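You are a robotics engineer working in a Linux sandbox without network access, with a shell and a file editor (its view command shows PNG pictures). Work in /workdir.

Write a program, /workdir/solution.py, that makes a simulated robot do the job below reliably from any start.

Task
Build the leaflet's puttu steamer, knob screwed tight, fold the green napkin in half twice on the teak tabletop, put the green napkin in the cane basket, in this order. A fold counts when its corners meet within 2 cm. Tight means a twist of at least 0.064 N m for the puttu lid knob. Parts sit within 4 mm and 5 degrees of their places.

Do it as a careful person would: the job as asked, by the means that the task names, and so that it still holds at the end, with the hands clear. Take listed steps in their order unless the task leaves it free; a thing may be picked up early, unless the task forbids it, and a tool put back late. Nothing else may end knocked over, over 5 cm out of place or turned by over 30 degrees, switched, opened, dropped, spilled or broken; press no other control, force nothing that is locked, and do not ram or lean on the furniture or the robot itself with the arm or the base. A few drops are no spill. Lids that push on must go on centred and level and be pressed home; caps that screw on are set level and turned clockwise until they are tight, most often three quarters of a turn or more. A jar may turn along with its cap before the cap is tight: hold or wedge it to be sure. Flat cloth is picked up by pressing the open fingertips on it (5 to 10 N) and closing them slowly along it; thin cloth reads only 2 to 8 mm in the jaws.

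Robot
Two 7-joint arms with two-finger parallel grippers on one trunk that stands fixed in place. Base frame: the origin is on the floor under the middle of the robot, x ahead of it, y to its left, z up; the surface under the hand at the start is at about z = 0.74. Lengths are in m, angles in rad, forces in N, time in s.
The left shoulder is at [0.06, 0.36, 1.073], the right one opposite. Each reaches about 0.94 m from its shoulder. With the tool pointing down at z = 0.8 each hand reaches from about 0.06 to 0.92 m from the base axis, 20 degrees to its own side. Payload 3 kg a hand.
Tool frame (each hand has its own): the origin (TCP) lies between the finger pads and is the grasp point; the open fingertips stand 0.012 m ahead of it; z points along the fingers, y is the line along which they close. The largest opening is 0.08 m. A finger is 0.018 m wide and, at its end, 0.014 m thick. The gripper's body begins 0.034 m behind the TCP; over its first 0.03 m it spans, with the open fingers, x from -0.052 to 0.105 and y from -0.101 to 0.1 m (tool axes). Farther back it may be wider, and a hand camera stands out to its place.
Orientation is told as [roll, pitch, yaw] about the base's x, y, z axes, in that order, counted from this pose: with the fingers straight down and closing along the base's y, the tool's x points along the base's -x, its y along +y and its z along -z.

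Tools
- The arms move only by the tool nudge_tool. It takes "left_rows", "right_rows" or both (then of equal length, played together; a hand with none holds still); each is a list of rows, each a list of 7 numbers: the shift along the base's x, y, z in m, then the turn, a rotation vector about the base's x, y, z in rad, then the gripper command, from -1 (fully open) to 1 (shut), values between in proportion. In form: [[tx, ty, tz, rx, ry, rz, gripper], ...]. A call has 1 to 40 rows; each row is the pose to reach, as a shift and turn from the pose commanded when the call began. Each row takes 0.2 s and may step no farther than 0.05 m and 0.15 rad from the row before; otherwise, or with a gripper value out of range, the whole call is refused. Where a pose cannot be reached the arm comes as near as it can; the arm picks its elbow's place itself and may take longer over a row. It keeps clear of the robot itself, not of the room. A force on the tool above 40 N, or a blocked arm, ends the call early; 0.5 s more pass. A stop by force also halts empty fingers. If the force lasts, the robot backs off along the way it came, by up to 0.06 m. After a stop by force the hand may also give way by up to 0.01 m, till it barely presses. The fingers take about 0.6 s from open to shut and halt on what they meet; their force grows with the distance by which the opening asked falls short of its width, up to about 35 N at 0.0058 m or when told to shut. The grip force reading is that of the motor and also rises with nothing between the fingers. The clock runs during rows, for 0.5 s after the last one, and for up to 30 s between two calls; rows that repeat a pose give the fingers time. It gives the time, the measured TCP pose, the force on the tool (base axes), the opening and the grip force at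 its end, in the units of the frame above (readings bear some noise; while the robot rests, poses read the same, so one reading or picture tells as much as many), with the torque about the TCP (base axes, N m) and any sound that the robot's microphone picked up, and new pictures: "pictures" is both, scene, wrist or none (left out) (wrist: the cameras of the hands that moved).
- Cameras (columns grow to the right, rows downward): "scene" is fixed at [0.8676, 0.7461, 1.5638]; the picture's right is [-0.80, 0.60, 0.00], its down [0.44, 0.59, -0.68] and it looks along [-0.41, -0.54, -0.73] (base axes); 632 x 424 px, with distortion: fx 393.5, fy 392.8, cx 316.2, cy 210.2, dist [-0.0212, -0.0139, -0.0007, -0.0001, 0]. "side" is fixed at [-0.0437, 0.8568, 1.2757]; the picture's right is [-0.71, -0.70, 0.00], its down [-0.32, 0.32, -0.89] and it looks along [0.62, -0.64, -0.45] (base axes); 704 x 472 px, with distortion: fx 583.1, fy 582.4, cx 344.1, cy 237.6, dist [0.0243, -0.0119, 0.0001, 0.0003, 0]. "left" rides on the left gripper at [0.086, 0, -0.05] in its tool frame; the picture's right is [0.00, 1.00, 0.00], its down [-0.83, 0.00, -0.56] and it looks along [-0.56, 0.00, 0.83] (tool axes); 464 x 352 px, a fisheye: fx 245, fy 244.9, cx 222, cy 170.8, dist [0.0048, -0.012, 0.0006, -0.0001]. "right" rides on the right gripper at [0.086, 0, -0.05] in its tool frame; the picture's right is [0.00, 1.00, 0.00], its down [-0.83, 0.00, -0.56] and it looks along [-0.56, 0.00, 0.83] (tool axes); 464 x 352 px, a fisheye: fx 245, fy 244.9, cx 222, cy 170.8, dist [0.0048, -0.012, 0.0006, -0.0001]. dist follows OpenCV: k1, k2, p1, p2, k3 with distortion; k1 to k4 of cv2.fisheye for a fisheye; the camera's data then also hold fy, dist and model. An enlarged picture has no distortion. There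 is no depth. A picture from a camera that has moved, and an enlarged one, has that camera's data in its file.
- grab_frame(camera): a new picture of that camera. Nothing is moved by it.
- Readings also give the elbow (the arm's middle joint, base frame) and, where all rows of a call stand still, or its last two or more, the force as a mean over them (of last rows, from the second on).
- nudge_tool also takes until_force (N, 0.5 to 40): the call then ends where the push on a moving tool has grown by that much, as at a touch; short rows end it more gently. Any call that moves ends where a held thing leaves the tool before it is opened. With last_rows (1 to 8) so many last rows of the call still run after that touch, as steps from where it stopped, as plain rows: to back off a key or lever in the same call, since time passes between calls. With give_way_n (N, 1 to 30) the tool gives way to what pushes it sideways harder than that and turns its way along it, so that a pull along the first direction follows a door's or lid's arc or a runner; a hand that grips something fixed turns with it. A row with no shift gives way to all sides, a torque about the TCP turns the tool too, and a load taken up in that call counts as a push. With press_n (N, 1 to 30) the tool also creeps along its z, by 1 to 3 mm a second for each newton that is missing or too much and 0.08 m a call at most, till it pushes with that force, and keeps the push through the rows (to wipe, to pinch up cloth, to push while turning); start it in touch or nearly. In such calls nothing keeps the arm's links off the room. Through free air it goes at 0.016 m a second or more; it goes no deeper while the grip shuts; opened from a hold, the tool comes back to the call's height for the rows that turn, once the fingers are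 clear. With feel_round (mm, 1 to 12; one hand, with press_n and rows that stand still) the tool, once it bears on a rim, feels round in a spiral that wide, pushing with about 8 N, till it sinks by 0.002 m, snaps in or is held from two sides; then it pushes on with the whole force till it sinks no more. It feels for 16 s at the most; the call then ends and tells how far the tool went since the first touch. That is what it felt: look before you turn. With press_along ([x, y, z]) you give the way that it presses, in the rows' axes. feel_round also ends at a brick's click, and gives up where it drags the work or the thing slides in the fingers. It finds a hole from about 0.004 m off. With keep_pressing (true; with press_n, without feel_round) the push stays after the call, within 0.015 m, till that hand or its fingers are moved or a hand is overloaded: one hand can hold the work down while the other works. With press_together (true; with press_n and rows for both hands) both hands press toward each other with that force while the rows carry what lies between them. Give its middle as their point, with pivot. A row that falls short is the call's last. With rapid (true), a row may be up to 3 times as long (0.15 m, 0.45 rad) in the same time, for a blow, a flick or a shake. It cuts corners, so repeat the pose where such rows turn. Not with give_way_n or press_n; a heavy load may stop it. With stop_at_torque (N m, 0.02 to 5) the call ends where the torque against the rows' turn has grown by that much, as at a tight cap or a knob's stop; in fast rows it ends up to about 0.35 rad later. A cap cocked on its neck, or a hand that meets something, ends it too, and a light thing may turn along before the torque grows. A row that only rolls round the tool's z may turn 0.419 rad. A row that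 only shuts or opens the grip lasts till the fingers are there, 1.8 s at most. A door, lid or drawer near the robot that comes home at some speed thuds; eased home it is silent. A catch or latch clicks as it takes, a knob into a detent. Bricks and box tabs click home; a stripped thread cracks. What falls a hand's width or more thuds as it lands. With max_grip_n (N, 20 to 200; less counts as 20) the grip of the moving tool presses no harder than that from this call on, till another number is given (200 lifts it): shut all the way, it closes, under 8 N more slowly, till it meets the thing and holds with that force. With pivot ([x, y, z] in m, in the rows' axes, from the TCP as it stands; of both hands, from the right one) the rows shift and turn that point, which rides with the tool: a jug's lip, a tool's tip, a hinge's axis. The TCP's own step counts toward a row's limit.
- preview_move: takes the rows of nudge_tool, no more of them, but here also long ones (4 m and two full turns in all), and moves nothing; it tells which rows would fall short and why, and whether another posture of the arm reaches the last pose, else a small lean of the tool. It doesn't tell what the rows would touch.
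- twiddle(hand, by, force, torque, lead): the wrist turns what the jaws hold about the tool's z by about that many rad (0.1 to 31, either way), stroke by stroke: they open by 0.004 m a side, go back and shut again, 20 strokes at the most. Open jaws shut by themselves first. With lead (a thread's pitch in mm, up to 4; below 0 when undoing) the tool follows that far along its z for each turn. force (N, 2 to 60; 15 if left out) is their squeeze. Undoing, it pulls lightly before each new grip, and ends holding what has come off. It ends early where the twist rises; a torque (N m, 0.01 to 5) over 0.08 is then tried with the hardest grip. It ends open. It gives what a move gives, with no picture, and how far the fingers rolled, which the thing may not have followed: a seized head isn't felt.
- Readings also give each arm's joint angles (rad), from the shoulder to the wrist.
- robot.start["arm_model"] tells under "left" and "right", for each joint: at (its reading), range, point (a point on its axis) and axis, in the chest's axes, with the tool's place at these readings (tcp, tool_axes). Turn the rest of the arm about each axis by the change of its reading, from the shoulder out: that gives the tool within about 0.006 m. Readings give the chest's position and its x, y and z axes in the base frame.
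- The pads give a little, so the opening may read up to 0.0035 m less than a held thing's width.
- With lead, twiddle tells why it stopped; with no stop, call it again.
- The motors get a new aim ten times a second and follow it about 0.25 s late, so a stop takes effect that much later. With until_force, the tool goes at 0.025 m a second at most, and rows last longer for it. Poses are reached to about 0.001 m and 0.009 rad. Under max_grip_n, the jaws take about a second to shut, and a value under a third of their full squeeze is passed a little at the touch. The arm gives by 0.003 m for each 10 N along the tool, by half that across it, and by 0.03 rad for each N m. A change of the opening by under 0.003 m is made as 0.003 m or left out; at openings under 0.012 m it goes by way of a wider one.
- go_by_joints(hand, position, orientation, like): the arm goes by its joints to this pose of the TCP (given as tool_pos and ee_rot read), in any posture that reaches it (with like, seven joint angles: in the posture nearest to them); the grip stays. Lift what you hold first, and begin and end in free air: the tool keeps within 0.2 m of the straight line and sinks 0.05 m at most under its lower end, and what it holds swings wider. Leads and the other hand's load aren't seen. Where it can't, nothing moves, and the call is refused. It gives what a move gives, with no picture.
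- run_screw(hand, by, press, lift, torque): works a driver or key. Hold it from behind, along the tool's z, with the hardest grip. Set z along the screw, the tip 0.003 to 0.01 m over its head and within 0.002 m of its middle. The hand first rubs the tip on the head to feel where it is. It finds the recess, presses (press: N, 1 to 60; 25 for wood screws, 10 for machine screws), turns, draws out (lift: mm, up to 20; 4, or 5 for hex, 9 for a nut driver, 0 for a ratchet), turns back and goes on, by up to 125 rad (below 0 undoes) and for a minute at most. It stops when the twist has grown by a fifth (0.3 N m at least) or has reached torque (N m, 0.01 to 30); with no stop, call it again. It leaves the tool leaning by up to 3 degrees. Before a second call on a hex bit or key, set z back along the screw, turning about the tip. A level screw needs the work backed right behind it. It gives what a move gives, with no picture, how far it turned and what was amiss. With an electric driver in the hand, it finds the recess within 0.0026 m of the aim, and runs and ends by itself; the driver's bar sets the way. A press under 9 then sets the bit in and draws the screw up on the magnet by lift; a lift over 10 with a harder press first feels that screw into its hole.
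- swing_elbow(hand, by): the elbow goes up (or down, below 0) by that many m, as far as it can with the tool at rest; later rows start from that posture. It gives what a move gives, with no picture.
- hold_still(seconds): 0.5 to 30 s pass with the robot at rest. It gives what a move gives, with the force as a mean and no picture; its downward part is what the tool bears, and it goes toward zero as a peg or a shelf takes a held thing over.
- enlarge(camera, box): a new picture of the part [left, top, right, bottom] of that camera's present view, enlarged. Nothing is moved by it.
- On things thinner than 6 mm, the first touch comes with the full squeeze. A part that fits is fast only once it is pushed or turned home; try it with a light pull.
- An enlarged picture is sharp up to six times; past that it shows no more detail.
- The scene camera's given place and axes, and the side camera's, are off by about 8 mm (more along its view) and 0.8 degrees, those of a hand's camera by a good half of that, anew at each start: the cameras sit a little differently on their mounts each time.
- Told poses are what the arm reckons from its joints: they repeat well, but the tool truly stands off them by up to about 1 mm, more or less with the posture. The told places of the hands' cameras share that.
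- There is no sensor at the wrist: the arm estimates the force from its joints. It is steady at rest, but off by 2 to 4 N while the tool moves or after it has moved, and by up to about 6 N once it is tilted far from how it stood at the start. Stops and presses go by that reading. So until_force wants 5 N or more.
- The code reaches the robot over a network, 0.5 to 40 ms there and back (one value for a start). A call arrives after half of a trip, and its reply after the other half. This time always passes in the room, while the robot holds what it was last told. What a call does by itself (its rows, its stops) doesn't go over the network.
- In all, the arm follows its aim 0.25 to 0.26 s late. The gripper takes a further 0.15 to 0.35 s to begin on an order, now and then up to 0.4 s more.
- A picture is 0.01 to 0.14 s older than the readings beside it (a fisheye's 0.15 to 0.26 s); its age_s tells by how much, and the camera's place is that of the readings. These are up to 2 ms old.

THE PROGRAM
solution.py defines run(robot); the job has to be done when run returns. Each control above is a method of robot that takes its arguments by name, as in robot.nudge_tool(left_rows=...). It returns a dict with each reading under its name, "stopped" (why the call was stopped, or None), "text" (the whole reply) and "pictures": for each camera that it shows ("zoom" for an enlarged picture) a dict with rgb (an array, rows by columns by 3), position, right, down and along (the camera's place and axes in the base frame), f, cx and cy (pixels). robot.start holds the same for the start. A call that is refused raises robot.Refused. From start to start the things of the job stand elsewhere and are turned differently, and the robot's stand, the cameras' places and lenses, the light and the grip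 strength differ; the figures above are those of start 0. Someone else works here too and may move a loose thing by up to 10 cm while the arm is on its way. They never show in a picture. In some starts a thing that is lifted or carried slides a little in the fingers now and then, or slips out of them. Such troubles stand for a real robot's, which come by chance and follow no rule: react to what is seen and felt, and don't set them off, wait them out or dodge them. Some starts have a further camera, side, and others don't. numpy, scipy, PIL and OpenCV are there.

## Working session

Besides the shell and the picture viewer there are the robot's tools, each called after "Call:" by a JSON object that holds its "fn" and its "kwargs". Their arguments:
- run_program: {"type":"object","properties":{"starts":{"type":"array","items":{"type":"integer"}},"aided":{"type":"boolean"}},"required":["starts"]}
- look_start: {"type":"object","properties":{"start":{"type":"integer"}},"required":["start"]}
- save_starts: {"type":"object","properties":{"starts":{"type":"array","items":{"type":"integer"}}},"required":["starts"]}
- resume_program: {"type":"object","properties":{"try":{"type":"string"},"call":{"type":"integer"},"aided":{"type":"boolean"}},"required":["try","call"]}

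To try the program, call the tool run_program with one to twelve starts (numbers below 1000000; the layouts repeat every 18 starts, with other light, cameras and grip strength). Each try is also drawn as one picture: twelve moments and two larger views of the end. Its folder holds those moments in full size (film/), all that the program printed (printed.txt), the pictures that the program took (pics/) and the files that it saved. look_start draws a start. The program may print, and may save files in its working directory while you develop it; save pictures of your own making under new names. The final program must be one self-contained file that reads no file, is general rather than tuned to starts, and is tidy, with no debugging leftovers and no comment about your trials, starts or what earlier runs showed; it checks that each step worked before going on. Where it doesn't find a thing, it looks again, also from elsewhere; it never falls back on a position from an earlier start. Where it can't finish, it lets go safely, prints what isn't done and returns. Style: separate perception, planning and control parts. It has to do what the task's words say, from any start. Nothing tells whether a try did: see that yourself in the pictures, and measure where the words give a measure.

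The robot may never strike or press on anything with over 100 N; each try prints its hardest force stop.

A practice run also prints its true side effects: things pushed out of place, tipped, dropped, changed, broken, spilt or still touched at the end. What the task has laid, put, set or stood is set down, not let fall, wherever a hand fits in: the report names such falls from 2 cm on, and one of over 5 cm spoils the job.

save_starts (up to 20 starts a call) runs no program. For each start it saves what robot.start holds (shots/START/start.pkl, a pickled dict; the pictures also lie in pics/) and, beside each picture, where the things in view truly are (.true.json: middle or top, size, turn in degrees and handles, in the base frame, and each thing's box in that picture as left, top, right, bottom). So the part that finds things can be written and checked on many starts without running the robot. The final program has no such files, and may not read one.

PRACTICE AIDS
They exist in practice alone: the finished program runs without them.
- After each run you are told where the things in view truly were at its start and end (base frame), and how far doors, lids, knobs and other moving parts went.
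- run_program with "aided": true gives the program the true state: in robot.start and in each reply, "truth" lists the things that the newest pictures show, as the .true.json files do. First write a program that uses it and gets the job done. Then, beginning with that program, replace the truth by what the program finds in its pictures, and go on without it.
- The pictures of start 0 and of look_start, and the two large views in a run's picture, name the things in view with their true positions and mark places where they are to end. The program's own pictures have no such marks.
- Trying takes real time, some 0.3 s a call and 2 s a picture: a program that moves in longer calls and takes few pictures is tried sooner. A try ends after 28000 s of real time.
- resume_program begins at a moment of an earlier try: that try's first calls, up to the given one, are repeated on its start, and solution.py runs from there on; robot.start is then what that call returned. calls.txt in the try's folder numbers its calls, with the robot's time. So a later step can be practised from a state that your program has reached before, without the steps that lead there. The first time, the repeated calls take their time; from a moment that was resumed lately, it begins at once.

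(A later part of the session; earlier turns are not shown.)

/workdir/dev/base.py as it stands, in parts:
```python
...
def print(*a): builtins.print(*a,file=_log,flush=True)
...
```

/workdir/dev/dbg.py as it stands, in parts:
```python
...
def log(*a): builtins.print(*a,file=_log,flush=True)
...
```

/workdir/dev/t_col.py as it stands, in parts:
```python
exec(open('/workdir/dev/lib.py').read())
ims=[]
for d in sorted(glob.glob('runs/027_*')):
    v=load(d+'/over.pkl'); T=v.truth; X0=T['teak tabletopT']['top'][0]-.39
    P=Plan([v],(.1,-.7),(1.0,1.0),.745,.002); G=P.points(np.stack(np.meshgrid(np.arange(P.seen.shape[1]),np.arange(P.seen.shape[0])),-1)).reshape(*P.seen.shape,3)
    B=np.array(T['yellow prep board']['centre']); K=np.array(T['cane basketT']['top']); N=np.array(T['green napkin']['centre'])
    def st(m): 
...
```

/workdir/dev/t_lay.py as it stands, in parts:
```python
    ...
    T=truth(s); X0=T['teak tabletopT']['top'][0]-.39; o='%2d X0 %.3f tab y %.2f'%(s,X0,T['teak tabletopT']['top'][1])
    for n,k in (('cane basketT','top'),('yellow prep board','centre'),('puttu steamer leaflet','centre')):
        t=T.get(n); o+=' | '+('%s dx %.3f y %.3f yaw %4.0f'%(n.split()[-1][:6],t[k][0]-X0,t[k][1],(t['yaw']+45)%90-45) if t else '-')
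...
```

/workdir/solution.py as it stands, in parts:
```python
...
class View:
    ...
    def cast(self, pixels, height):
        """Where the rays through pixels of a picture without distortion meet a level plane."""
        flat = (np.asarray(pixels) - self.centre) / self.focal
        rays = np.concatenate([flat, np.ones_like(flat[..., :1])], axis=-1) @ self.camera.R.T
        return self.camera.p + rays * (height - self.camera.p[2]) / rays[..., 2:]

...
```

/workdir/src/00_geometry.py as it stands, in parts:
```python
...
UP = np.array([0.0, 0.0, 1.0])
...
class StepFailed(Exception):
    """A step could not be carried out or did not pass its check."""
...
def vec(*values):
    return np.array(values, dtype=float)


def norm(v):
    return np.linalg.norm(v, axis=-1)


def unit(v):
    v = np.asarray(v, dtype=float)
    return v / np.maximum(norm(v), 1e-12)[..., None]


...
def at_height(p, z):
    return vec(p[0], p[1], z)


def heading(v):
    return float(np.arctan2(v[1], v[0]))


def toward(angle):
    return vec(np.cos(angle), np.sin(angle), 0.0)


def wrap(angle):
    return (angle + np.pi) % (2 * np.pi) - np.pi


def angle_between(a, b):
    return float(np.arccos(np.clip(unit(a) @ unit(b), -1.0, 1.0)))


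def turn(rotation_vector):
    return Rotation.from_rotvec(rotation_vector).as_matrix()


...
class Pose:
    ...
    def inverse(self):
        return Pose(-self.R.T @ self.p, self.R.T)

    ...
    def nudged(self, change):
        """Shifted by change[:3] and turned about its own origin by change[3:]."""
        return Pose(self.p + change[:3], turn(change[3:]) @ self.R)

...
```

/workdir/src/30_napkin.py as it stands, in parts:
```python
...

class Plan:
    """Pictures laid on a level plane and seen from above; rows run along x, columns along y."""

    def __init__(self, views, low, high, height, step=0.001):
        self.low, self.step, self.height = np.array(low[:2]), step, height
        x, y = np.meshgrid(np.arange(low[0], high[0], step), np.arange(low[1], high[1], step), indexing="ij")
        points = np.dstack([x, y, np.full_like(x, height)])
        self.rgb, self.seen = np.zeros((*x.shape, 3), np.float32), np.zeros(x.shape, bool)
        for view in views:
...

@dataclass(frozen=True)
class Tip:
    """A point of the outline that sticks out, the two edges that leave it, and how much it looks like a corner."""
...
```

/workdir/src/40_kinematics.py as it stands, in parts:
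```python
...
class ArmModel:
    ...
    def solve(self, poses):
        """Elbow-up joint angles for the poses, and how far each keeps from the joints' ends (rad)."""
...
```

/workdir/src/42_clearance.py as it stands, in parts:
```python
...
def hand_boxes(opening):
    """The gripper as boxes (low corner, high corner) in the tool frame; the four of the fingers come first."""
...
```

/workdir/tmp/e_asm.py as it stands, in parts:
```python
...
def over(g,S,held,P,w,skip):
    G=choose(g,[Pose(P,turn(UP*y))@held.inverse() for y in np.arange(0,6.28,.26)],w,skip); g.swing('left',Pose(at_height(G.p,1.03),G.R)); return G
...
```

View /workdir/tmp/a.png

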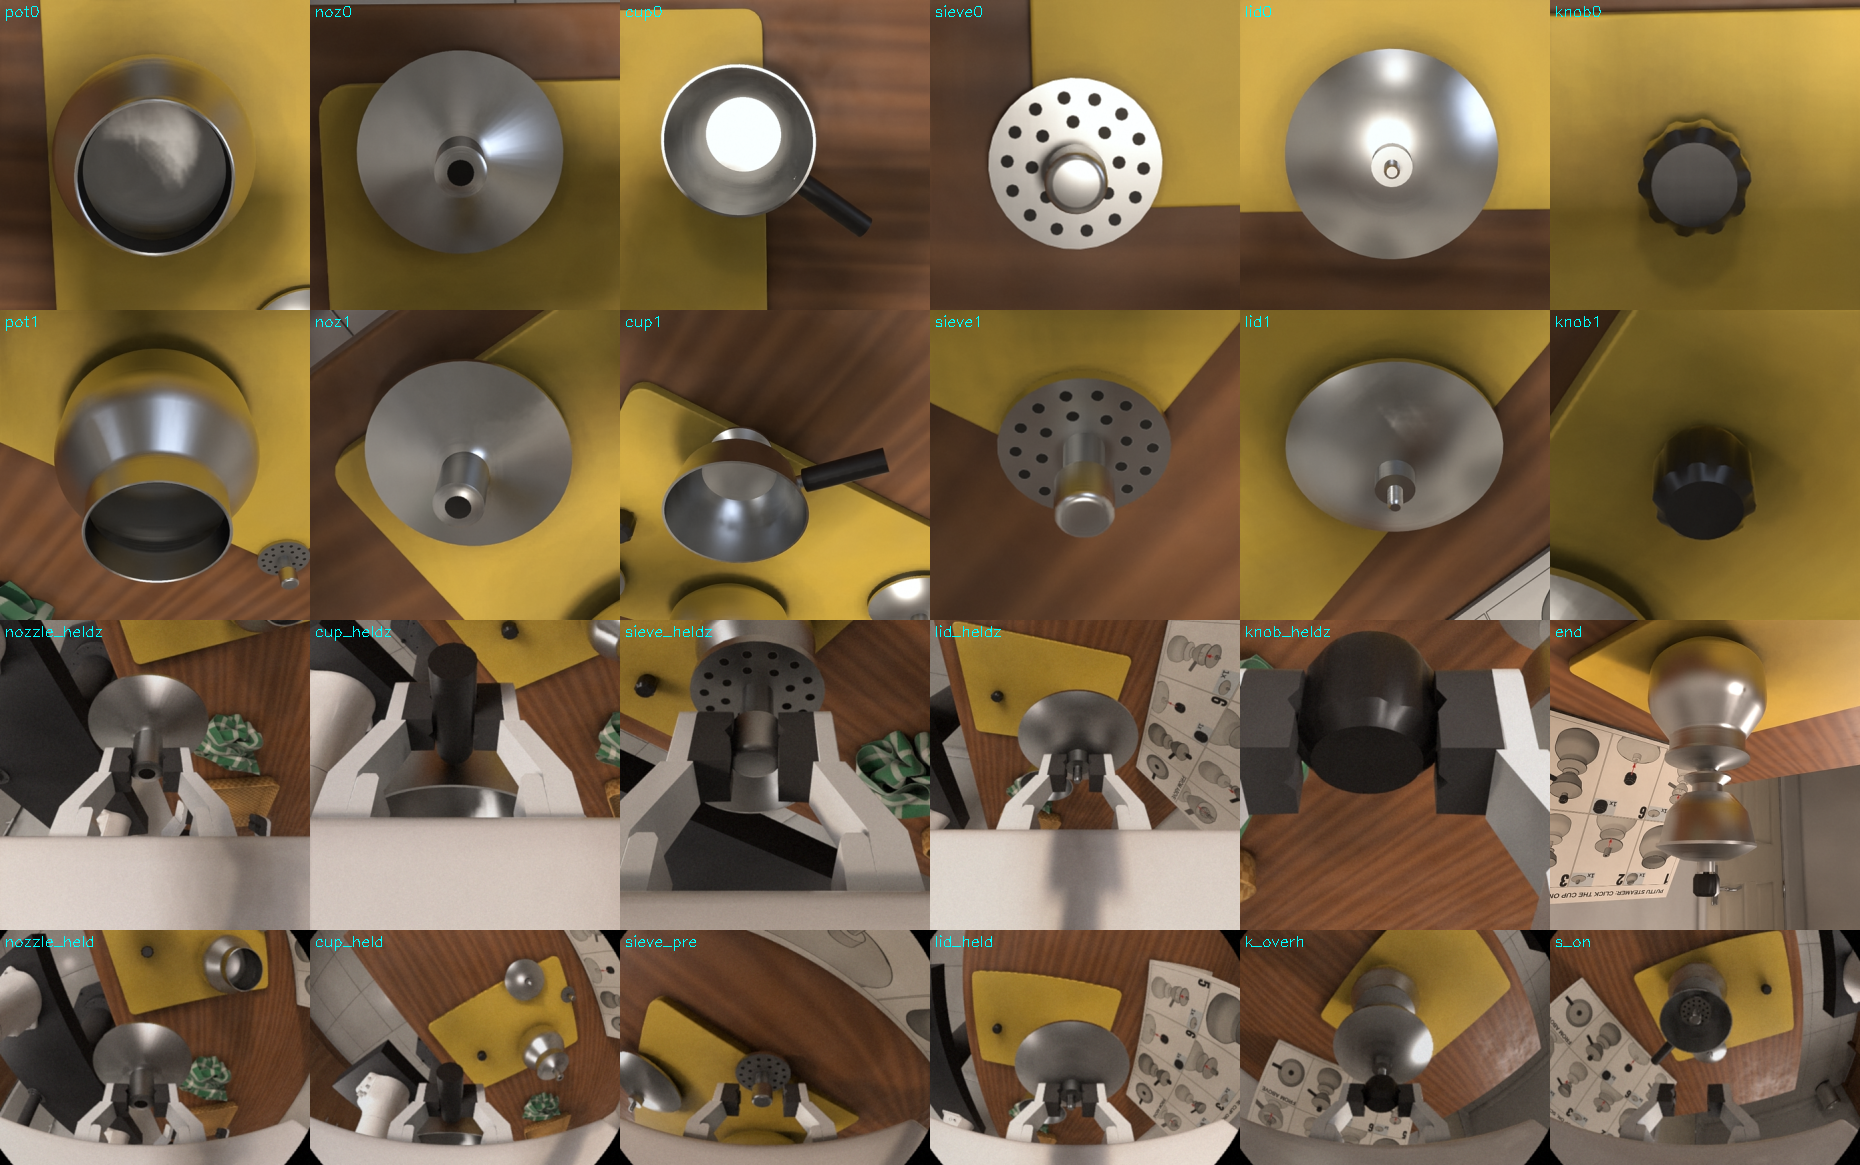

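```bash
cd /workdir && cat > src/10_camera.py <<'E'
# ---------------------------------------------------------------------------
# Perception: cameras
# ---------------------------------------------------------------------------

BRIGHTNESS, WARMTH, YELLOWNESS = range(3)
TEAK = vec(0.0, 0.76, -0.02)
LEAST_WARMTH = 0.45


@dataclass
class Mount:
    """What is known of a hand camera: its shift and turn off the told place, in its own axes, and its colour cast."""
    error: np.ndarray = field(default_factory=lambda: np.zeros(6))
    cast: np.ndarray = field(default_factory=lambda: np.zeros(3))


class View:
    """One picture with its camera; `tool` is the pose of the hand that carries the camera."""

    def __init__(self, picture, tool, opening, mount):
        self.rgb = picture["rgb"]
        self.size = np.array(self.rgb.shape[1::-1])
        self.focal = vec(picture["f"], picture.get("fy", picture["f"]))
        self.centre = vec(picture["cx"], picture["cy"])
        self.fisheye = picture["dist"] if picture.get("model") == "fisheye" else None
        axes = np.array([picture["right"], picture["down"], picture["along"]]).T
        self.told = Pose(np.array(picture["position"]), Rotation.from_matrix(axes).as_matrix())
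        self.tool, self.opening, self.mount = tool, opening, mount

    def camera(self, error=None):
        error = self.mount.error if error is None else error
        return self.told @ Pose(error[:3], turn(error[3:]))

    def project(self, points, error=None):
        camera = self.camera(error)
        local = (np.asarray(points) - camera.p) @ camera.R
        flat = local[..., :2] / np.maximum(local[..., 2:], 1e-3)
        if self.fisheye is not None:
            radius = norm(flat)[..., None] + 1e-12
            angle = np.arctan(radius)
            flat = flat / radius * angle * np.polyval([*self.fisheye[::-1], 1.0], angle ** 2)
        return self.centre + self.focal * flat

    def pixels_per_metre(self, points):
        return self.focal[0] / norm(points - self.told.p)

    @functools.cached_property
    def raw_colours(self):
        red, green, blue = cv2.split(np.log(cv2.GaussianBlur(self.rgb.astype(np.float32), (0, 0), 0.8) + 4))
        return cv2.merge([green, red - blue, 2 * green - red - blue])

    @property
    def colours(self):
        """Brightness, warmth and yellowness of each pixel, on a logarithmic scale."""
        return self.raw_colours - self.mount.cast.astype(np.float32)

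    @functools.cached_property
    def hidden(self):
        """A mask of the border and of what the gripper hides."""
        mask = np.pad(np.zeros(self.size[::-1] - 4, np.uint8), 2, constant_values=255)
        hiding = [*hand_boxes(self.opening)[:4] + [[-0.0015], [0.0015]], [(-0.03, -0.102, -0.07), (0.028, 0.102, -0.034)]]
        for box in hiding:
            corners = self.tool @ np.array(list(itertools.product(*np.transpose(box))))
            cv2.fillConvexPoly(mask, cv2.convexHull(self.project(corners).clip(-9999, 9999).astype(np.int32)), 255)
        return mask | (self.rgb.max(axis=2) == 0)

    def sees(self, pixels):
        return sample(self.hidden, pixels) == 0


def sample(image, pixels):
    """The image's values at the pixels, interpolated."""
    flat = np.asarray(pixels, dtype=np.float32).reshape(-1, 2).clip(-9999, 9999)
    padded = np.pad(flat, ((0, 1024 - len(flat) % 1024), (0, 0))).reshape(-1, 1024, 2)
    values = cv2.remap(image, padded, None, cv2.INTER_LINEAR, borderMode=cv2.BORDER_REPLICATE)
    return values.reshape(-1, *image.shape[2:])[:len(flat)].reshape(*pixels.shape[:-1], *image.shape[2:])


class Plan:
    """A picture laid on a level plane and seen from above; rows run along x, columns along y."""

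    def __init__(self, view, low, high, height, step=0.001):
        self.low, self.step, self.height = np.array(low[:2]), step, height
        x, y = np.meshgrid(np.arange(low[0], high[0], step), np.arange(low[1], high[1], step), indexing="ij")
        self.grid = np.dstack([x, y, np.full_like(x, height)])
        pixels = view.project(self.grid)
        self.seen = view.sees(pixels)
        self.brightness, self.warmth, self.yellowness = cv2.split(sample(view.colours, pixels))

    def points(self, cells):
        """The places of cells given as (column, row)."""
        cells = np.reshape(cells, (-1, 2))
        return np.c_[self.low + cells[:, ::-1] * self.step, np.full(len(cells), self.height)]

    def cells(self, points):
        return ((points[..., :2] - self.low) / self.step)[..., ::-1]

    def at(self, image, points):
        return ndimage.map_coordinates(image, np.moveaxis(self.cells(points)[..., ::-1], -1, 0), order=0)

    def morph(self, mask, operation, diameter):
        disc = cv2.getStructuringElement(cv2.MORPH_ELLIPSE, (int(diameter / self.step) | 1,) * 2)
        return cv2.morphologyEx(mask.astype(np.uint8), operation, disc) > 0

    def outline(self, mask):
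        return self.points(max(cv2.findContours(mask.astype(np.uint8), cv2.RETR_EXTERNAL, cv2.CHAIN_APPROX_NONE)[0], key=len))


def largest_patch(mask):
    labels, _ = ndimage.label(mask)
    return ndimage.binary_fill_holes(labels == 1 + np.argmax(np.bincount(labels.ravel(), minlength=2)[1:]))


def bounding_rectangle(points):
    """The pose (x along the longer side, away from the robot) and the sides of the least rectangle round level points."""
    middle, sides, degrees = cv2.minAreaRect((1000 * points[:, :2]).astype(np.float32))
    yaw = np.radians(degrees + 90 * (sides[0] < sides[1]))
    return Pose(at_height(np.array(middle) / 1000, points[0, 2]), turn(UP * wrap(2 * yaw) / 2)), np.sort(sides)[::-1] / 1000


E
cat > src/20_shapes.py <<'E'
# ---------------------------------------------------------------------------
# Perception: models of the things
# ---------------------------------------------------------------------------

def ring(radius, height, count):
    angles = np.linspace(0, 2 * np.pi, count, endpoint=False)
    return np.c_[radius * np.cos(angles), radius * np.sin(angles), np.full(count, height)]


def subdivided(line, spacing):
    """Points along a polyline, with the direction of the line at each."""
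    pieces = [(a + share * (b - a), unit(b - a)) for a, b in itertools.pairwise(line)
              for count in [int(norm(b - a) / spacing) + 1] for share in (np.arange(count) + 0.5) / count]
    return np.array(pieces).transpose(1, 0, 2)


@dataclass(frozen=True, eq=False)
class Turned:
    """A solid of revolution about z: its profile (radius, height) from the foot up, and its sharp rims."""
    profile: np.ndarray
    rims: np.ndarray

    @functools.cached_property
    def surface(self):
        closed = np.r_[[(0, self.profile[0, 1])], self.profile, [(0, self.profile[-1, 1])]]
        outline = np.r_[self.profile, subdivided(closed, 0.008)[0]]
        return np.concatenate([ring(r, z, int(2 * np.pi * r / 0.006) + 6) for r, z in outline])

    def contains(self, points, margin=0.0):
        radii, heights = self.profile.T
        radius = np.interp(points[..., 2], heights + 1e-7 * np.arange(len(heights)), radii)
        return (norm(points[..., :2]) < radius + margin) & (np.abs(points[..., 2] - heights[[0, -1]].mean()) < np.ptp(heights) / 2 + margin)

    @functools.cached_property
    def flanks(self):
        return subdivided(self.profile, 0.003)

    def contour(self, eye):
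        """Points and tangents of the rims and of the flanks where they turn away from the eye."""
        rims = np.concatenate([ring(r, z, int(1200 * r) + 10) for r, z in self.rims])
        places, slopes = self.flanks
        cosines = (places[:, 0] + slopes[:, 0] * (eye[2] - places[:, 1]) / np.maximum(slopes[:, 1], 1e-6)) / (norm(eye[:2]) + 1e-9)
        limb = np.abs(cosines) < 0.97
        points, tangents = [rims], [unit(np.cross(UP, rims))]
        for side in (-1, 1):
            angles = heading(eye) + side * np.arccos(cosines[limb])
            for result, (radial, axial) in ((points, places[limb].T), (tangents, slopes[limb].T)):
                result.append(np.c_[radial * np.cos(angles), radial * np.sin(angles), axial])
        return np.concatenate(points), np.concatenate(tangents)


@dataclass(frozen=True, eq=False)
class Part:
    """A part of the steamer. Its frame has the origin in the middle of the foot, z up the axis and x along the handle."""
    name: str
    body: Turned
    side_tilt: float
    handle: Turned = None

    @property
    def height(self):
        return self.body.profile[-1, 1]

    @property
    def radius(self):
        return self.body.profile[:, 0].max()

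    @property
    def solids(self):
        return [(Pose(np.zeros(3), np.eye(3)), self.body)] + [(HANDLE_FRAME, self.handle)] * (self.handle is not None)

    @functools.cached_property
    def surface(self):
        return np.concatenate([frame @ solid.surface for frame, solid in self.solids])

    def contains(self, points, margin=0.0):
        return np.any([solid.contains(frame.inverse() @ points, margin) for frame, solid in self.solids], axis=0)

    def hides(self, points, eye):
        rays = points[:, None] + unit(eye - points)[:, None] * np.geomspace(0.002, 0.16, 24)[:, None]
        return self.contains(rays, -0.0006).any(axis=1)

    def contour(self, eye):
        pieces = [(frame @ points, tangents @ frame.R.T) for frame, solid in self.solids
                  for points, tangents in [solid.contour(frame.inverse() @ eye)]]
        points, tangents = map(np.concatenate, zip(*pieces))
        shown = ~self.hides(points, eye)
        return points[shown], tangents[shown]

    def contrast(self, steps):
        return np.hypot(0.5 * steps[..., BRIGHTNESS], steps[..., WARMTH])


@dataclass(frozen=True, eq=False)
class Slab:
    """A yellowish box on the table, with its origin in the middle of its underside."""
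    name: str
    size: np.ndarray

    @property
    def corners(self):
        return np.array([(1, 1, 2), (-1, 1, 2), (-1, -1, 2), (1, -1, 2), (1, 1, 2)]) * self.size / 2

    def covers(self, points, margin=0.0):
        return (np.abs(points[..., :2]) < self.size[:2] / 2 + margin).all(axis=-1)

    def contour(self, eye):
        """The upper edges of the sides that face away from the eye."""
        points, tangents = subdivided(self.corners, 0.008)
        straight = norm(points[:, None] - self.corners).min(axis=1) > 0.03
        shown = straight & ((np.cross(tangents, UP) * (eye - points)).sum(axis=1) < 0)
        return points[shown], tangents[shown]

    def contrast(self, steps):
        return np.maximum(2 * steps[..., YELLOWNESS] - 2 * np.abs(steps[..., WARMTH]), 0)


def millimetres(*rows):
    return np.array(rows, dtype=float) / 1000


def turned(profile, rims):
    return Turned(millimetres(*profile), millimetres(*rims))


HANDLE_FRAME = Pose(vec(0, 0, 0.048), turn(vec(0, np.pi / 2, 0)))
POT = Part("pot", turned([(48, 0), (56.5, 10), (57.5, 45), (52, 58), (35.5, 78), (35.5, 98)], [(35.3, 98)]), np.radians(90))
NOZZLE = Part("nozzle", turned([(32, 0), (32, 8), (40, 8), (40, 10), (9, 22), (9, 41), (5, 44)], [(40, 10), (4.5, 44)]),
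              np.radians(136))
CUP = Part("cup", turned([(22, 0), (22, 2), (13.8, 8.5), (13.8, 16), (24, 18), (36.5, 34), (43, 62)], [(42.7, 62), (22, 1)]),
           np.radians(68), turned([(7, 45), (7, 92)], [(7, 92)]))
SIEVE = Part("sieve", turned([(21, 0), (21, 3), (4.5, 3), (4.5, 12), (6.5, 12), (6.5, 28)], [(21, 3), (6, 28)]), np.radians(120))
LID = Part("lid", turned([(37.5, 0), (37.5, 6), (45, 6), (45, 9), (36, 14.5), (20, 20.5), (7.2, 22), (7.2, 30), (2.5, 30), (2.5, 40)],
                         [(45, 9), (7.2, 30)]), np.radians(144))
KNOB = Part("knob", turned([(9.5, 0), (11.5, 3), (11.5, 16), (9.5, 19)], [(11.5, 16), (11.5, 3)]), np.radians(90))
PARTS = (POT, NOZZLE, CUP, SIEVE, LID, KNOB)

TABLE = 0.74
BOARD = Slab("board", vec(0.34, 0.26, 0.01))
BASKET = Slab("basket", vec(0.25, 0.25, 0.035))
BASKET_FLOOR = 0.005
LEAFLET_WIDTH, LEAFLET_DEPTH, LEAFLET_HEIGHT = 0.42, 0.2, 0.27


E
cat > src/22_fit.py <<'E'
# ---------------------------------------------------------------------------
# Perception: fitting models to edges
# ---------------------------------------------------------------------------

FREE = vec(0.02, 0.02, 0.02, 0.5, 0.5, 0.5)
FLAT = vec(0.02, 0.02, 1e-5, 1e-5, 1e-5, 0.2)
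MOUNT_SPREAD = vec(0.003, 0.003, 0.004, 0.006, 0.006, 0.006)
EDGE_NOISE = 0.002
ROUGH, FINE = (0.008, 0.006, 0.004, 0.003, 0.002, 0.0015), (0.003, 0.002, 0.0012, 0.0008)


class Edges:
    """The edges that a picture shows near the contour of a model."""

    def __init__(self, model, pose, view, reach, others=()):
        eye = view.camera().p
        points, tangents = model.contour(pose.inverse() @ eye)
        places = pose @ points
        pixels = view.project(places)
        along = view.project(pose @ (points + 0.001 * tangents)) - pixels
        scale = view.pixels_per_metre(places)
        shown = view.sees(pixels) & (norm(along) > 0.0003 * scale)
        for part, at in others:
            shown &= ~part.hides(at.inverse() @ places, at.inverse() @ eye)
        self.view, self.points, self.scale = view, points[shown], scale[shown]
        self.normals = unit(along[shown])[:, ::-1] * (1, -1)
        span = max(2.0, reach * np.median(self.scale)) if shown.any() else 2.0
        offsets = np.arange(-np.ceil(2 * span) - 3, np.ceil(2 * span) + 4) / 2
        across = pixels[shown, None] + offsets[:, None] * self.normals[:, None]
        beside = 1.5 * unit(along[shown])[:, None]
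        profile = sum(sample(view.raw_colours, across + k * beside) for k in (-1, 0, 1)) / 3
        contrast = model.contrast(profile[:, 4:] - profile[:, :-4])
        offsets = offsets[2:-2]
        peak = np.pad((contrast[:, 1:-1] >= contrast[:, :-2]) & (contrast[:, 1:-1] > contrast[:, 2:]), ((0, 0), (1, 1)))
        best = np.argmax(peak * np.sqrt(contrast) * np.exp(-0.5 * (offsets / span) ** 2), axis=1).clip(1, len(offsets) - 2)
        before, top, after = (contrast[np.arange(len(best)), best + k] for k in (-1, 0, 1))
        self.offsets = offsets[best] + 0.25 * np.clip((after - before) / np.maximum(2 * top - before - after, 1e-6), -1, 1)
        self.strengths = peak.any(axis=1) * np.clip((top - 0.03) / 0.12, 0, 1)
        self.found = pixels[shown] + self.offsets[:, None] * self.normals

    def misses(self, pose, error=None):
        """How far the contour lies off the edges, in metres."""
        return ((self.view.project(pose @ self.points, error) - self.found) * self.normals).sum(axis=1) / self.scale

    @property
    def agreement(self):
        tolerance = np.maximum(0.8, 0.0005 * self.scale)
        return self.strengths * np.exp(-0.5 * (self.offsets / tolerance) ** 2)


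def fit(poses, views, reaches, spread=None, others=(), mount=None):
    """Move the models {model: pose} onto the edges in the views; with a mount, find the camera's place as well."""
    start, error = dict(poses), None if mount is None else mount.error
    spreads = np.concatenate([spread if spread is not None else FLAT if isinstance(model, Slab) else FREE for model in poses])
    spreads = spreads if mount is None else np.r_[spreads, MOUNT_SPREAD]
    change = np.zeros(len(spreads))

    def moved(values):
        return {model: pose.nudged(values[6 * i:6 * i + 6]) for i, (model, pose) in enumerate(start.items())}

    for reach in reaches:
        poses = moved(change)
        hiding = [*others, *((model, pose) for model, pose in poses.items() if isinstance(model, Part))]
        found = [(model, Edges(model, pose, view, reach, [h for h in hiding if h[0] is not model]))
                 for model, pose in poses.items() for view in views]

        def misses(values):
            placed = moved(values)
            return np.concatenate([edges.misses(placed[model], None if mount is None else error + values[-6:]) for model, edges in found])

        miss = misses(change)
        slopes = np.array([misses(change + 1e-5 * step) - miss for step in np.eye(len(change))]).T / 1e-5
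        strengths, step = np.concatenate([edges.strengths for _, edges in found]), np.zeros(len(change))
        for _ in range(4):
            weights = strengths / (1 + ((miss + slopes @ step) / (0.25 * reach)) ** 2) / EDGE_NOISE ** 2
            step = -np.linalg.solve(slopes.T * weights @ slopes + np.diag(spreads ** -2.0), slopes.T * weights @ miss + change / spreads ** 2)
        change += step
        if mount is not None:
            mount.error = error + change[-6:]
    return moved(change)


def agreement(model, pose, views, others=()):
    """The share of the model's contour that the pictures bear out."""
    marks = np.concatenate([Edges(model, pose, view, 0.001, others).agreement for view in views])
    return marks.sum() / (len(marks) + 8)


E
cat > src/24_room.py <<'E'
# ---------------------------------------------------------------------------
# Perception: the table and what stands on it
# ---------------------------------------------------------------------------

@dataclass
class Room:
    """The table's front edge (x), its ends (y), and where the things on it are."""
    front: float = 0.2
    ends: tuple = (-1.0, 1.0)
    board: Pose = None
    basket: Pose = None
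    leaflet: Pose = None
    napkin: np.ndarray = field(default_factory=lambda: np.empty((0, 3)))
    parts: dict = field(default_factory=dict)

    def floor(self, points):
        """The height of what a thing would stand on."""
        on_board, in_basket = BOARD.covers(self.board.inverse() @ points), BASKET.covers(self.basket.inverse() @ points)
        return TABLE + BOARD.size[2] * on_board + BASKET_FLOOR * in_basket

    def is_open_table(self, points, margin=0.0):
        """Whether the points lie over the table and before the leaflet."""
        inside = (points[..., 0] > self.front + margin) & (points[..., 1] > self.ends[0] + margin) & (points[..., 1] < self.ends[1] - margin)
        if self.leaflet is None:
            return inside
        local = self.leaflet.inverse() @ points
        return inside & ((local[..., 0] < -margin) | (np.abs(local[..., 1]) > LEAFLET_WIDTH / 2 + margin))


def colour_cast(view):
    """How far the camera shows the teak, which fills most of the picture, off its true colour."""
    colours = view.raw_colours[(view.hidden == 0) & (view.raw_colours[..., WARMTH] > LEAST_WARMTH)]
    return (np.median(colours, axis=0) - TEAK) * (0, 1, 1)


def whole_table(view, height=TABLE):
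    return Plan(view, (0.1, -1.0), (1.1, 1.1), height, 0.002)


def find_slab(slab, view, least, most):
    """The pose of the board or the basket: the patch of warm colour with a yellowness between least and most."""
    plan = whole_table(view, TABLE + slab.size[2])
    yellowness = cv2.GaussianBlur(plan.yellowness, (0, 0), 1.5)
    mask = plan.seen & (plan.warmth > LEAST_WARMTH) & (least < yellowness) & (yellowness < most)
    mask = largest_patch(plan.morph(plan.morph(mask, cv2.MORPH_OPEN, 0.014), cv2.MORPH_CLOSE, 0.02))
    if mask.sum() * plan.step ** 2 < 0.35 * slab.size[0] * slab.size[1]:
        raise StepFailed(f"the {slab.name} is not in sight")
    pose = bounding_rectangle(plan.outline(mask))[0]
    return fit({slab: Pose(at_height(pose.p, TABLE), pose.R)}, [view], (0.03, 0.02, 0.012, 0.008, 0.005))[slab]


def find_board(view):
    return find_slab(BOARD, view, 0.34, 2.0)


def find_basket(view):
    return find_slab(BASKET, view, 0.09, 0.34)


def find_leaflet(plan, front, ends):
    """The middle of the leaflet's front foot, with x toward its back."""
    x, y = plan.grid[..., 0], plan.grid[..., 1]
    pale = plan.seen & (plan.warmth < LEAST_WARMTH) & (plan.yellowness < 0.2)
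    pale &= (x > front + 0.3) & (x < front + 0.7) & (y > ends[0]) & (y < ends[1] - 0.02)
    mask = largest_patch(plan.morph(pale, cv2.MORPH_OPEN, 0.03))
    if mask.sum() * plan.step ** 2 < 0.012:
        return None
    hull = cv2.convexHull((1000 * plan.outline(mask)[:, :2]).astype(np.float32))
    corners = np.pad(cv2.approxPolyDP(hull, 8, True)[:, 0] / 1000, ((0, 0), (0, 1)), constant_values=TABLE)
    feet = [(a, b) for a, b in zip(corners, np.roll(corners, 1, axis=0)) if unit(b - a)[1] > 0.9]
    if not feet:
        return None
    first, last = max(feet, key=lambda foot: norm(foot[1] - foot[0]))
    along = unit(last - first)
    middle = first + along * LEAFLET_WIDTH / 2 if abs(first[1]) < abs(last[1]) else last - along * LEAFLET_WIDTH / 2
    return Pose(middle, turn(UP * (heading(along) - np.pi / 2)))


def find_room(view):
    plan = whole_table(view)
    top = largest_patch(plan.morph(plan.seen & (plan.warmth > 0.8 * LEAST_WARMTH), cv2.MORPH_OPEN, 0.01))
    if top.mean() < 0.1:
        raise StepFailed("the table is not in sight")
    columns = top.sum(axis=0) * plan.step > 0.1
    front = plan.low[0] + plan.step * np.percentile(top.argmax(axis=0)[columns], 30)
    ends = tuple(plan.grid[0, columns, 1][[0, -1]])
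    return Room(front, ends, find_board(view), find_basket(view), find_leaflet(plan, front, ends))


# ---------------------------------------------------------------------------
# Perception: finding the steamer's parts
# ---------------------------------------------------------------------------

GOOD_MATCH = 0.42


def greyness(view):
    return np.clip((LEAST_WARMTH + 0.1 - view.colours[..., WARMTH]) / 0.2, 0, 1)


def resting_turns(part, upright):
    """The ways in which the part can lie on a level surface."""
    if upright:
        return [np.eye(3)]
    return [turn(vec(np.pi, 0, 0))] + [turn(toward(angle) * part.side_tilt) for angle in np.arange(16) * np.pi / 8]


def likely_poses(part, views, room, upright, others, count=3):
    """The resting poses, over the whole table, at which the part's main rim best parts grey from warm colour."""
    x, y = np.meshgrid(np.arange(room.front, room.front + 0.65, 0.004), np.arange(*room.ends, 0.004))
    spots = np.c_[x.ravel(), y.ravel(), np.zeros(x.size)]
    spots = spots[room.is_open_table(spots)]
    radius, height = part.body.rims[0]
    greys = [greyness(view) * (view.colours[..., YELLOWNESS] < 0.25) for view in views]

    def shade(points):
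        """The mean greyness of rows of points, and the number of views that see them."""
        pixels = [view.project(points) for view in views]
        seen = np.array([view.sees(at) for view, at in zip(views, pixels)])
        values = np.array([sample(grey, at) for grey, at in zip(greys, pixels)])
        return (values * seen).sum(axis=(0, 2)) / (seen.sum(axis=(0, 2)) + 0.1), seen.mean(axis=2).sum(axis=0)

    found, spotted = [], {}
    for R in resting_turns(part, upright):
        rise = round((R @ (UP * height))[2] - (part.body.surface @ R.T)[:, 2].min(), 3)
        if rise not in spotted:
            centres = spots + np.outer(room.floor(spots) + rise, UP)
            grey, seen = shade(centres[:, None])
            spotted[rise] = centres[(grey > 0.45) & (seen > len(views) / 2)]
        centres = spotted[rise]
        for other_part, at in others:
            centres = centres[~other_part.contains(at.inverse() @ centres, 0.008)]
        inner, outer = (shade(centres[:, None] + ring(r, 0, 16) @ R.T)[0] for r in (radius - 0.004, radius + 0.005))
        found += [(inner[i] - 0.7 * outer[i], centres[i], R) for i in np.argsort(0.7 * outer - inner)[:200]]
    chosen = []
    for _, centre, R in sorted(found, key=lambda entry: -entry[0]):
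        if all(norm(centre - pose @ (UP * height)) > radius / 2 or angle_between(R[:, 2], pose.axis) > 0.6 for pose in chosen):
            chosen.append(Pose(centre - R @ (UP * height), R))
        if len(chosen) == count * (1 if upright else 3):
            break
    return chosen


def with_handle(part, pose, views):
    """The pose turned about the part's axis to where its dark handle is."""
    if part.handle is None:
        return pose
    poses = [pose @ Pose(np.zeros(3), turn(UP * angle)) for angle in np.arange(120) * np.pi / 60]
    rods = np.array([at @ HANDLE_FRAME @ np.outer(np.linspace(0.052, 0.088, 8), UP) for at in poses])
    colours = np.array([sample(view.colours, view.project(rods)) for view in views])
    return poses[np.argmin((colours[..., BRIGHTNESS] + 2 * colours[..., WARMTH].clip(0, LEAST_WARMTH + 0.2)).mean(axis=(0, 2)))]


def refine(part, pose, views, others=()):
    """The pose that fits the pictures best near the given one, and how well it fits."""
    bare = replace(part, handle=None)
    pose = fit({bare: pose}, views, ROUGH, others=others)[bare]
    pose = fit({part: with_handle(part, pose, views)}, views, FINE, others=others)[part]
    return pose, agreement(part, pose, views, others)


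def find_part(part, views, room):
    others = [(known, pose) for known, pose in room.parts.items() if known is not part]
    best = (None, 0.0)
    for upright in (True, False):
        for guess in likely_poses(part, views, room, upright, others):
            pose, match = refine(part, guess, views, others)
            lowest = (pose @ part.surface)[:, 2].min()
            if match > best[1] and TABLE - 0.008 < lowest < TABLE + 0.02:
                best = (pose, match)
        if best[1] > GOOD_MATCH and part is not KNOB:
            break
    return best


E
python3 - <<'E'
s=open('/workdir/src/30_napkin.py').read()
a=s.index('class Plan:'); b=s.index('@dataclass(frozen=True)\nclass Tip')
open('/workdir/src/30_napkin.py','w').write(s[:a]+s[b:])
E
cat > dev/lib.py <<'E'
import glob,os,pickle,json,time,sys
exec(''.join(open(f).read() for f in sorted(glob.glob('/workdir/src/*.py'))))
np.set_printoptions(precision=4,suppress=True,linewidth=170)
def start(s): return pickle.load(open(f'/workdir/shots/{s}/start.pkl','rb'))
class FakeRobot:
    Refused=Exception
    def __init__(s,n): s.start=start(n)
def load(f,mount=None):
    p=pickle.load(open(f,'rb')); v=View(p,Pose(*p['tool']),p.get('opening',.08),mount or Mount()); v.truth={t['name']+('T' if 'top' in t else ''):t for t in p.get('truth') or []}; return v
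NAMES={POT:'puttu pot',NOZZLE:'steam nozzle',CUP:'puttu cup',SIEVE:'sieve disc',LID:'puttu cup lid',KNOB:'puttu lid knob'}
def middle(part,pose): return pose@vec(.0245*(part is CUP),0,part.height/2)
def draw(v,poses,k=2):
    im=cv2.resize(v.rgb[:,:,::-1],None,fx=k,fy=k,interpolation=cv2.INTER_CUBIC)
    for m,q in poses.items():
        e=Edges(m,q,v,.001)
        for u,a in zip(v.project(q@e.points),e.agreement): cv2.circle(im,tuple(np.round((u+.5)*k-.5).astype(int)),1,(0,int(255*a),int(255*(1-a))),-1)
    return im
E
cat > dev/t_room.py <<'E'
exec(open('/workdir/dev/lib.py').read())
for d in sorted(glob.glob('runs/027_*'))[int(sys.argv[1])::int(sys.argv[2])]:
    t0=time.time(); M=Mount(); o=load(d+'/over.pkl',M); V=[load(d+'/s%d.pkl'%i,M) for i in range(3)]; T=V[-1].truth; M.cast=colour_cast(o)
    R=find_room(o); R.board=fit({BOARD:R.board},[o]+V,(.012,.008,.005,.003,.002,.0015),mount=M)[BOARD]; e1=M.error.copy(); R=replace(find_room(o),board=R.board)
    yaw=lambda q:np.degrees(heading(q.R[:,0])); dy=lambda q,t:(yaw(q)-t['yaw']+45)%90-45
    s='%s front %.0f end %.0f board %s %.1f basket %s %.1f'%(d[-2:],1000*(R.front-T['teak tabletopT']['top'][0]+.39),1000*(R.ends[1]-T['teak tabletopT']['top'][1]-.7775),np.round(1000*(R.board.p-T['yellow prep board']['centre'])[:2]),dy(R.board,T['yellow prep board']),np.round(1000*(R.basket.p-T['cane basketT']['top'])[:2]),dy(R.basket,T['cane basketT']))
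    L=T.get('puttu steamer leaflet'); s+=' leaflet '+(str(R.leaflet and np.round(R.leaflet.p,2)) if not L or not R.leaflet else '%s %.1f'%(np.round(1000*(R.leaflet@vec(.0965,0,0)-L['centre'])[:2]),dy(R.leaflet,L)))
    ms={}
    for P in (POT,LID,NOZZLE,CUP,SIEVE,KNOB):
        q,ms[P]=find_part(P,V,R)
        if q: R.parts[P]=q
    F=fit({BOARD:R.board,**R.parts},V+[o],FINE,mount=M)
    print(s,'\n   mount',np.round(e1*1000,1),np.round(M.error*1000,1),'%.0fs'%(time.time()-t0))
    print('   '+' | '.join('%s %.2f %s t%d/%d'%(P.name,ms[P],np.round(1000*(middle(P,F[P])-T[NAMES[P]]['centre'])).astype(int),np.degrees(angle_between(F[P].axis,UP)),T[NAMES[P]]['tilt']) if P in F else P.name+' NONE' for P in PARTS),flush=True)
    cv2.imwrite('tmp/r%s.png'%d[-2:],np.hstack([draw(v,F)[:760] for v in V]))
E
export OMP_NUM_THREADS=1 OPENBLAS_NUM_THREADS=1; (python3 dev/t_room.py 0 2 > tmp/o0 2>&1 &  python3 dev/t_room.py 1 2 > tmp/o1 2>&1; wait); cat tmp/o0 tmp/o1
```

```text
19 front -7 end -56 board [-0.  2.] 0.4 basket [-3. -2.] 0.2 leaflet [-6.  5.] 2.1 
   mount [ 3.9  1.3 -2.8 -1.7  6.2  1.8] [ 4.8  1.3 -2.6 -2.2  4.2  1.9] 4s
   pot 0.52 [-1  2 -4] t1/0 | nozzle 0.61 [1 3 0] t2/0 | cup 0.58 [ 1  4 -2] t4/0 | sieve 0.64 [-2  2  0] t21/25 | lid 0.52 [-1  0 -2] t2/0 | knob 0.37 [5 2 4] t70/0
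21 front -1 end 6 board [2. 1.] -0.0 basket [12. -9.] 1.9 leaflet [2. 4.] 1.4 
   mount [ 2.6 -1.2  4.6  0.5  4.6  0.4] [ 2.5 -2.3  4.4 -1.8  4.5  2.1] 5s
   pot 0.51 [ 7  0 -3] t4/0 | nozzle 0.60 [ 5  1 -2] t6/0 | cup 0.47 [ 4  0 -3] t2/0 | sieve 0.46 [-1  2 -1] t2/0 | lid 0.59 [ 0 -1 -2] t13/14 | knob 0.34 [227 -23  10] t82/0
23 front -7 end 10 board [-2.  2.] -0.2 basket [-0.  1.] 0.5 leaflet [0. 9.] 0.3 
   mount [  1.1  -1.1  10.   -5.6  -0.9 -11.7] [  1.6  -1.8  10.2  -6.8  -1.8 -12.3] 5s
   pot 0.54 [-2 -3 -2] t4/0 | nozzle 0.66 [ 0  1 -2] t0/0 | cup 0.59 [0 1 0] t0/0 | sieve 0.62 [-3  3 -1] t3/0 | lid 0.62 [-3  0 -1] t1/0 | knob 0.43 [257 -11  11] t83/0
28 front -3 end -20 board [1. 3.] -0.0 basket [ 9. -2.] 0.6 leaflet [ 3. 19.] 0.5 
   mount [-0.1  0.2  5.8 -3.9  0.5 -5.7] [ 0.5 -0.3  5.8 -4.9 -1.1 -5.3] 4s
   pot 0.57 [ 2  1 -1] t10/13 | nozzle 0.62 [3 3 0] t2/0 | cup 0.60 [0 5 0] t4/0 | sieve 0.65 [ 1  4 -1] t4/0 | lid 0.57 [ 0  3 -1] t1/0 | knob 0.43 [ 2  2 -6] t20/0
31 front -3 end 6 board [ 1. -0.] 0.2 basket [ 6. -4.] 0.9 leaflet [ 6. 30.] 0.4 
   mount [-1.7  2.1 -2.3 -5.8  6.8 -1.5] [-2.5  1.1 -2.7 -7.8  7.5 -0.6] 5s
   pot 0.63 [ 4 -6 -1] t6/0 | nozzle 0.57 [ 3  0 -3] t4/0 | cup 0.58 [ 3 -2 -1] t1/0 | sieve 0.60 [ 2  1 -2] t1/0 | lid 0.56 [ 0 -1 -2] t3/0 | knob 0.53 [ 1  1 -3] t5/89
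33 front -5 end -2 board [ 1. -2.] 0.2 basket [ 7. -2.] -0.0 leaflet [ 1. 23.] -0.2 
   mount [ 2.8 -3.   7.8  1.7  6.4 -0.9] [ 2.6 -4.4  8.1 -1.   5.9  1.2] 5s
   pot 0.55 [ 2 -3 -5] t0/0 | nozzle 0.65 [ 3 -1  0] t4/0 | cup 0.58 [ 3 -1 -2] t1/0 | sieve 0.68 [ 2 -2 -2] t2/0 | lid 0.57 [ 0 -3 -3] t0/0 | knob 0.50 [  83 -305   -5] t46/0
20 front -5 end 8 board [1. 2.] 0.1 basket [ 3. -4.] 0.3 leaflet [ 1. 18.] -0.5 
   mount [ 4.6  1.  12.7 -4.4  6.1  0.5] [ 4.5  0.9 13.  -4.5  6.3  1.3] 4s
   pot 0.54 [ 1  2 -2] t2/0 | nozzle 0.59 [ 1  4 -2] t15/18 | cup 0.57 [2 2 1] t2/0 | sieve 0.55 [ 0  2 -1] t2/0 | lid 0.54 [ 0  1 -2] t2/0 | knob 0.40 [ 4 -1 -6] t78/0
22 front -3 end 6 board [ 0. -2.] -0.2 basket [ 6. -5.] 0.3 leaflet [ 3. 25.] -0.3 
   mount [-1.  -3.1  4.6  3.   5.1 -5.4] [-1.2 -3.8  4.6  1.5  5.5 -4.9] 5s
   pot 0.63 [ 2 -8 -2] t6/0 | nozzle 0.72 [ 1 -3 -1] t2/0 | cup 0.65 [-1 -1 -1] t2/0 | sieve 0.73 [-1 -1  0] t1/0 | lid 0.71 [-1 -2 -1] t1/0 | knob 0.45 [-2 -2 -3] t64/0
26 front -5 end 6 board [-2. -1.] 0.6 basket [ 7. -8.] 0.2 leaflet [-1. 21.] 0.3 
   mount [  4.3   2.8  -7.8 -12.    4.1 -13.6] [  4.6   2.1  -7.8 -13.4   3.6 -15.5] 7s
   pot 0.55 [-2  2 -4] t2/0 | nozzle 0.63 [ 1 -1 -1] t15/18 | cup 0.22 [ 381 -258   41] t68/65 | sieve 0.66 [-2  2  0] t5/0 | lid 0.53 [-4 -3 -2] t3/0 | knob 0.47 [-3  5 -4] t8/180
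30 front -3 end 6 board [ 0. -1.] 0.4 basket [ 8. -5.] 0.8 leaflet [-2. 19.] -0.1 
   mount [-0.3 -2.7 -5.2  0.3 -1.5 -6.7] [-0.8 -4.1 -4.9 -2.9 -0.9 -6.4] 4s
   pot 0.57 [ 1 -1 -4] t0/0 | nozzle 0.70 [ 2  0 -1] t1/0 | cup 0.67 [0 1 0] t3/0 | sieve 0.75 [0 2 0] t23/25 | lid 0.73 [-1  1 -1] t1/0 | knob 0.68 [ 0 -1 -1] t15/32
32 front -5 end -30 board [ 1. -2.] 0.6 basket [ 5. -5.] 0.4 leaflet [-0. 52.] 0.5 
   mount [ 2.6 -0.8  7.4  2.7 -2.1  1.5] [ 3.5 -1.3  7.4  2.  -4.2 -0. ] 5s
   pot 0.59 [ 3 -7 -3] t6/0 | nozzle 0.59 [ 2  0 -3] t15/19 | cup 0.63 [3 1 0] t5/0 | sieve 0.62 [ 0 -1 -1] t3/0 | lid 0.57 [ 0 -3 -2] t3/0 | knob 0.37 [ 2 -4 -2] t89/0
35 front -3 end 6 board [1. 2.] 0.4 basket [1. 0.] 0.4 leaflet [ 1. 18.] -0.2 
   mount [ -1.2  -1.6  10.1   0.6   9.1 -11.7] [ -1.1  -1.5  10.4   1.1  10.  -16.2] 5s
   pot 0.56 [ 3  1 -6] t1/0 | nozzle 0.69 [ 3  2 -2] t14/16 | cup 0.56 [-1 -1  0] t66/65 | sieve 0.74 [0 3 0] t2/0 | lid 0.67 [ 0  2 -1] t1/0 | knob 0.49 [ 1 -2 -6] t84/0
```

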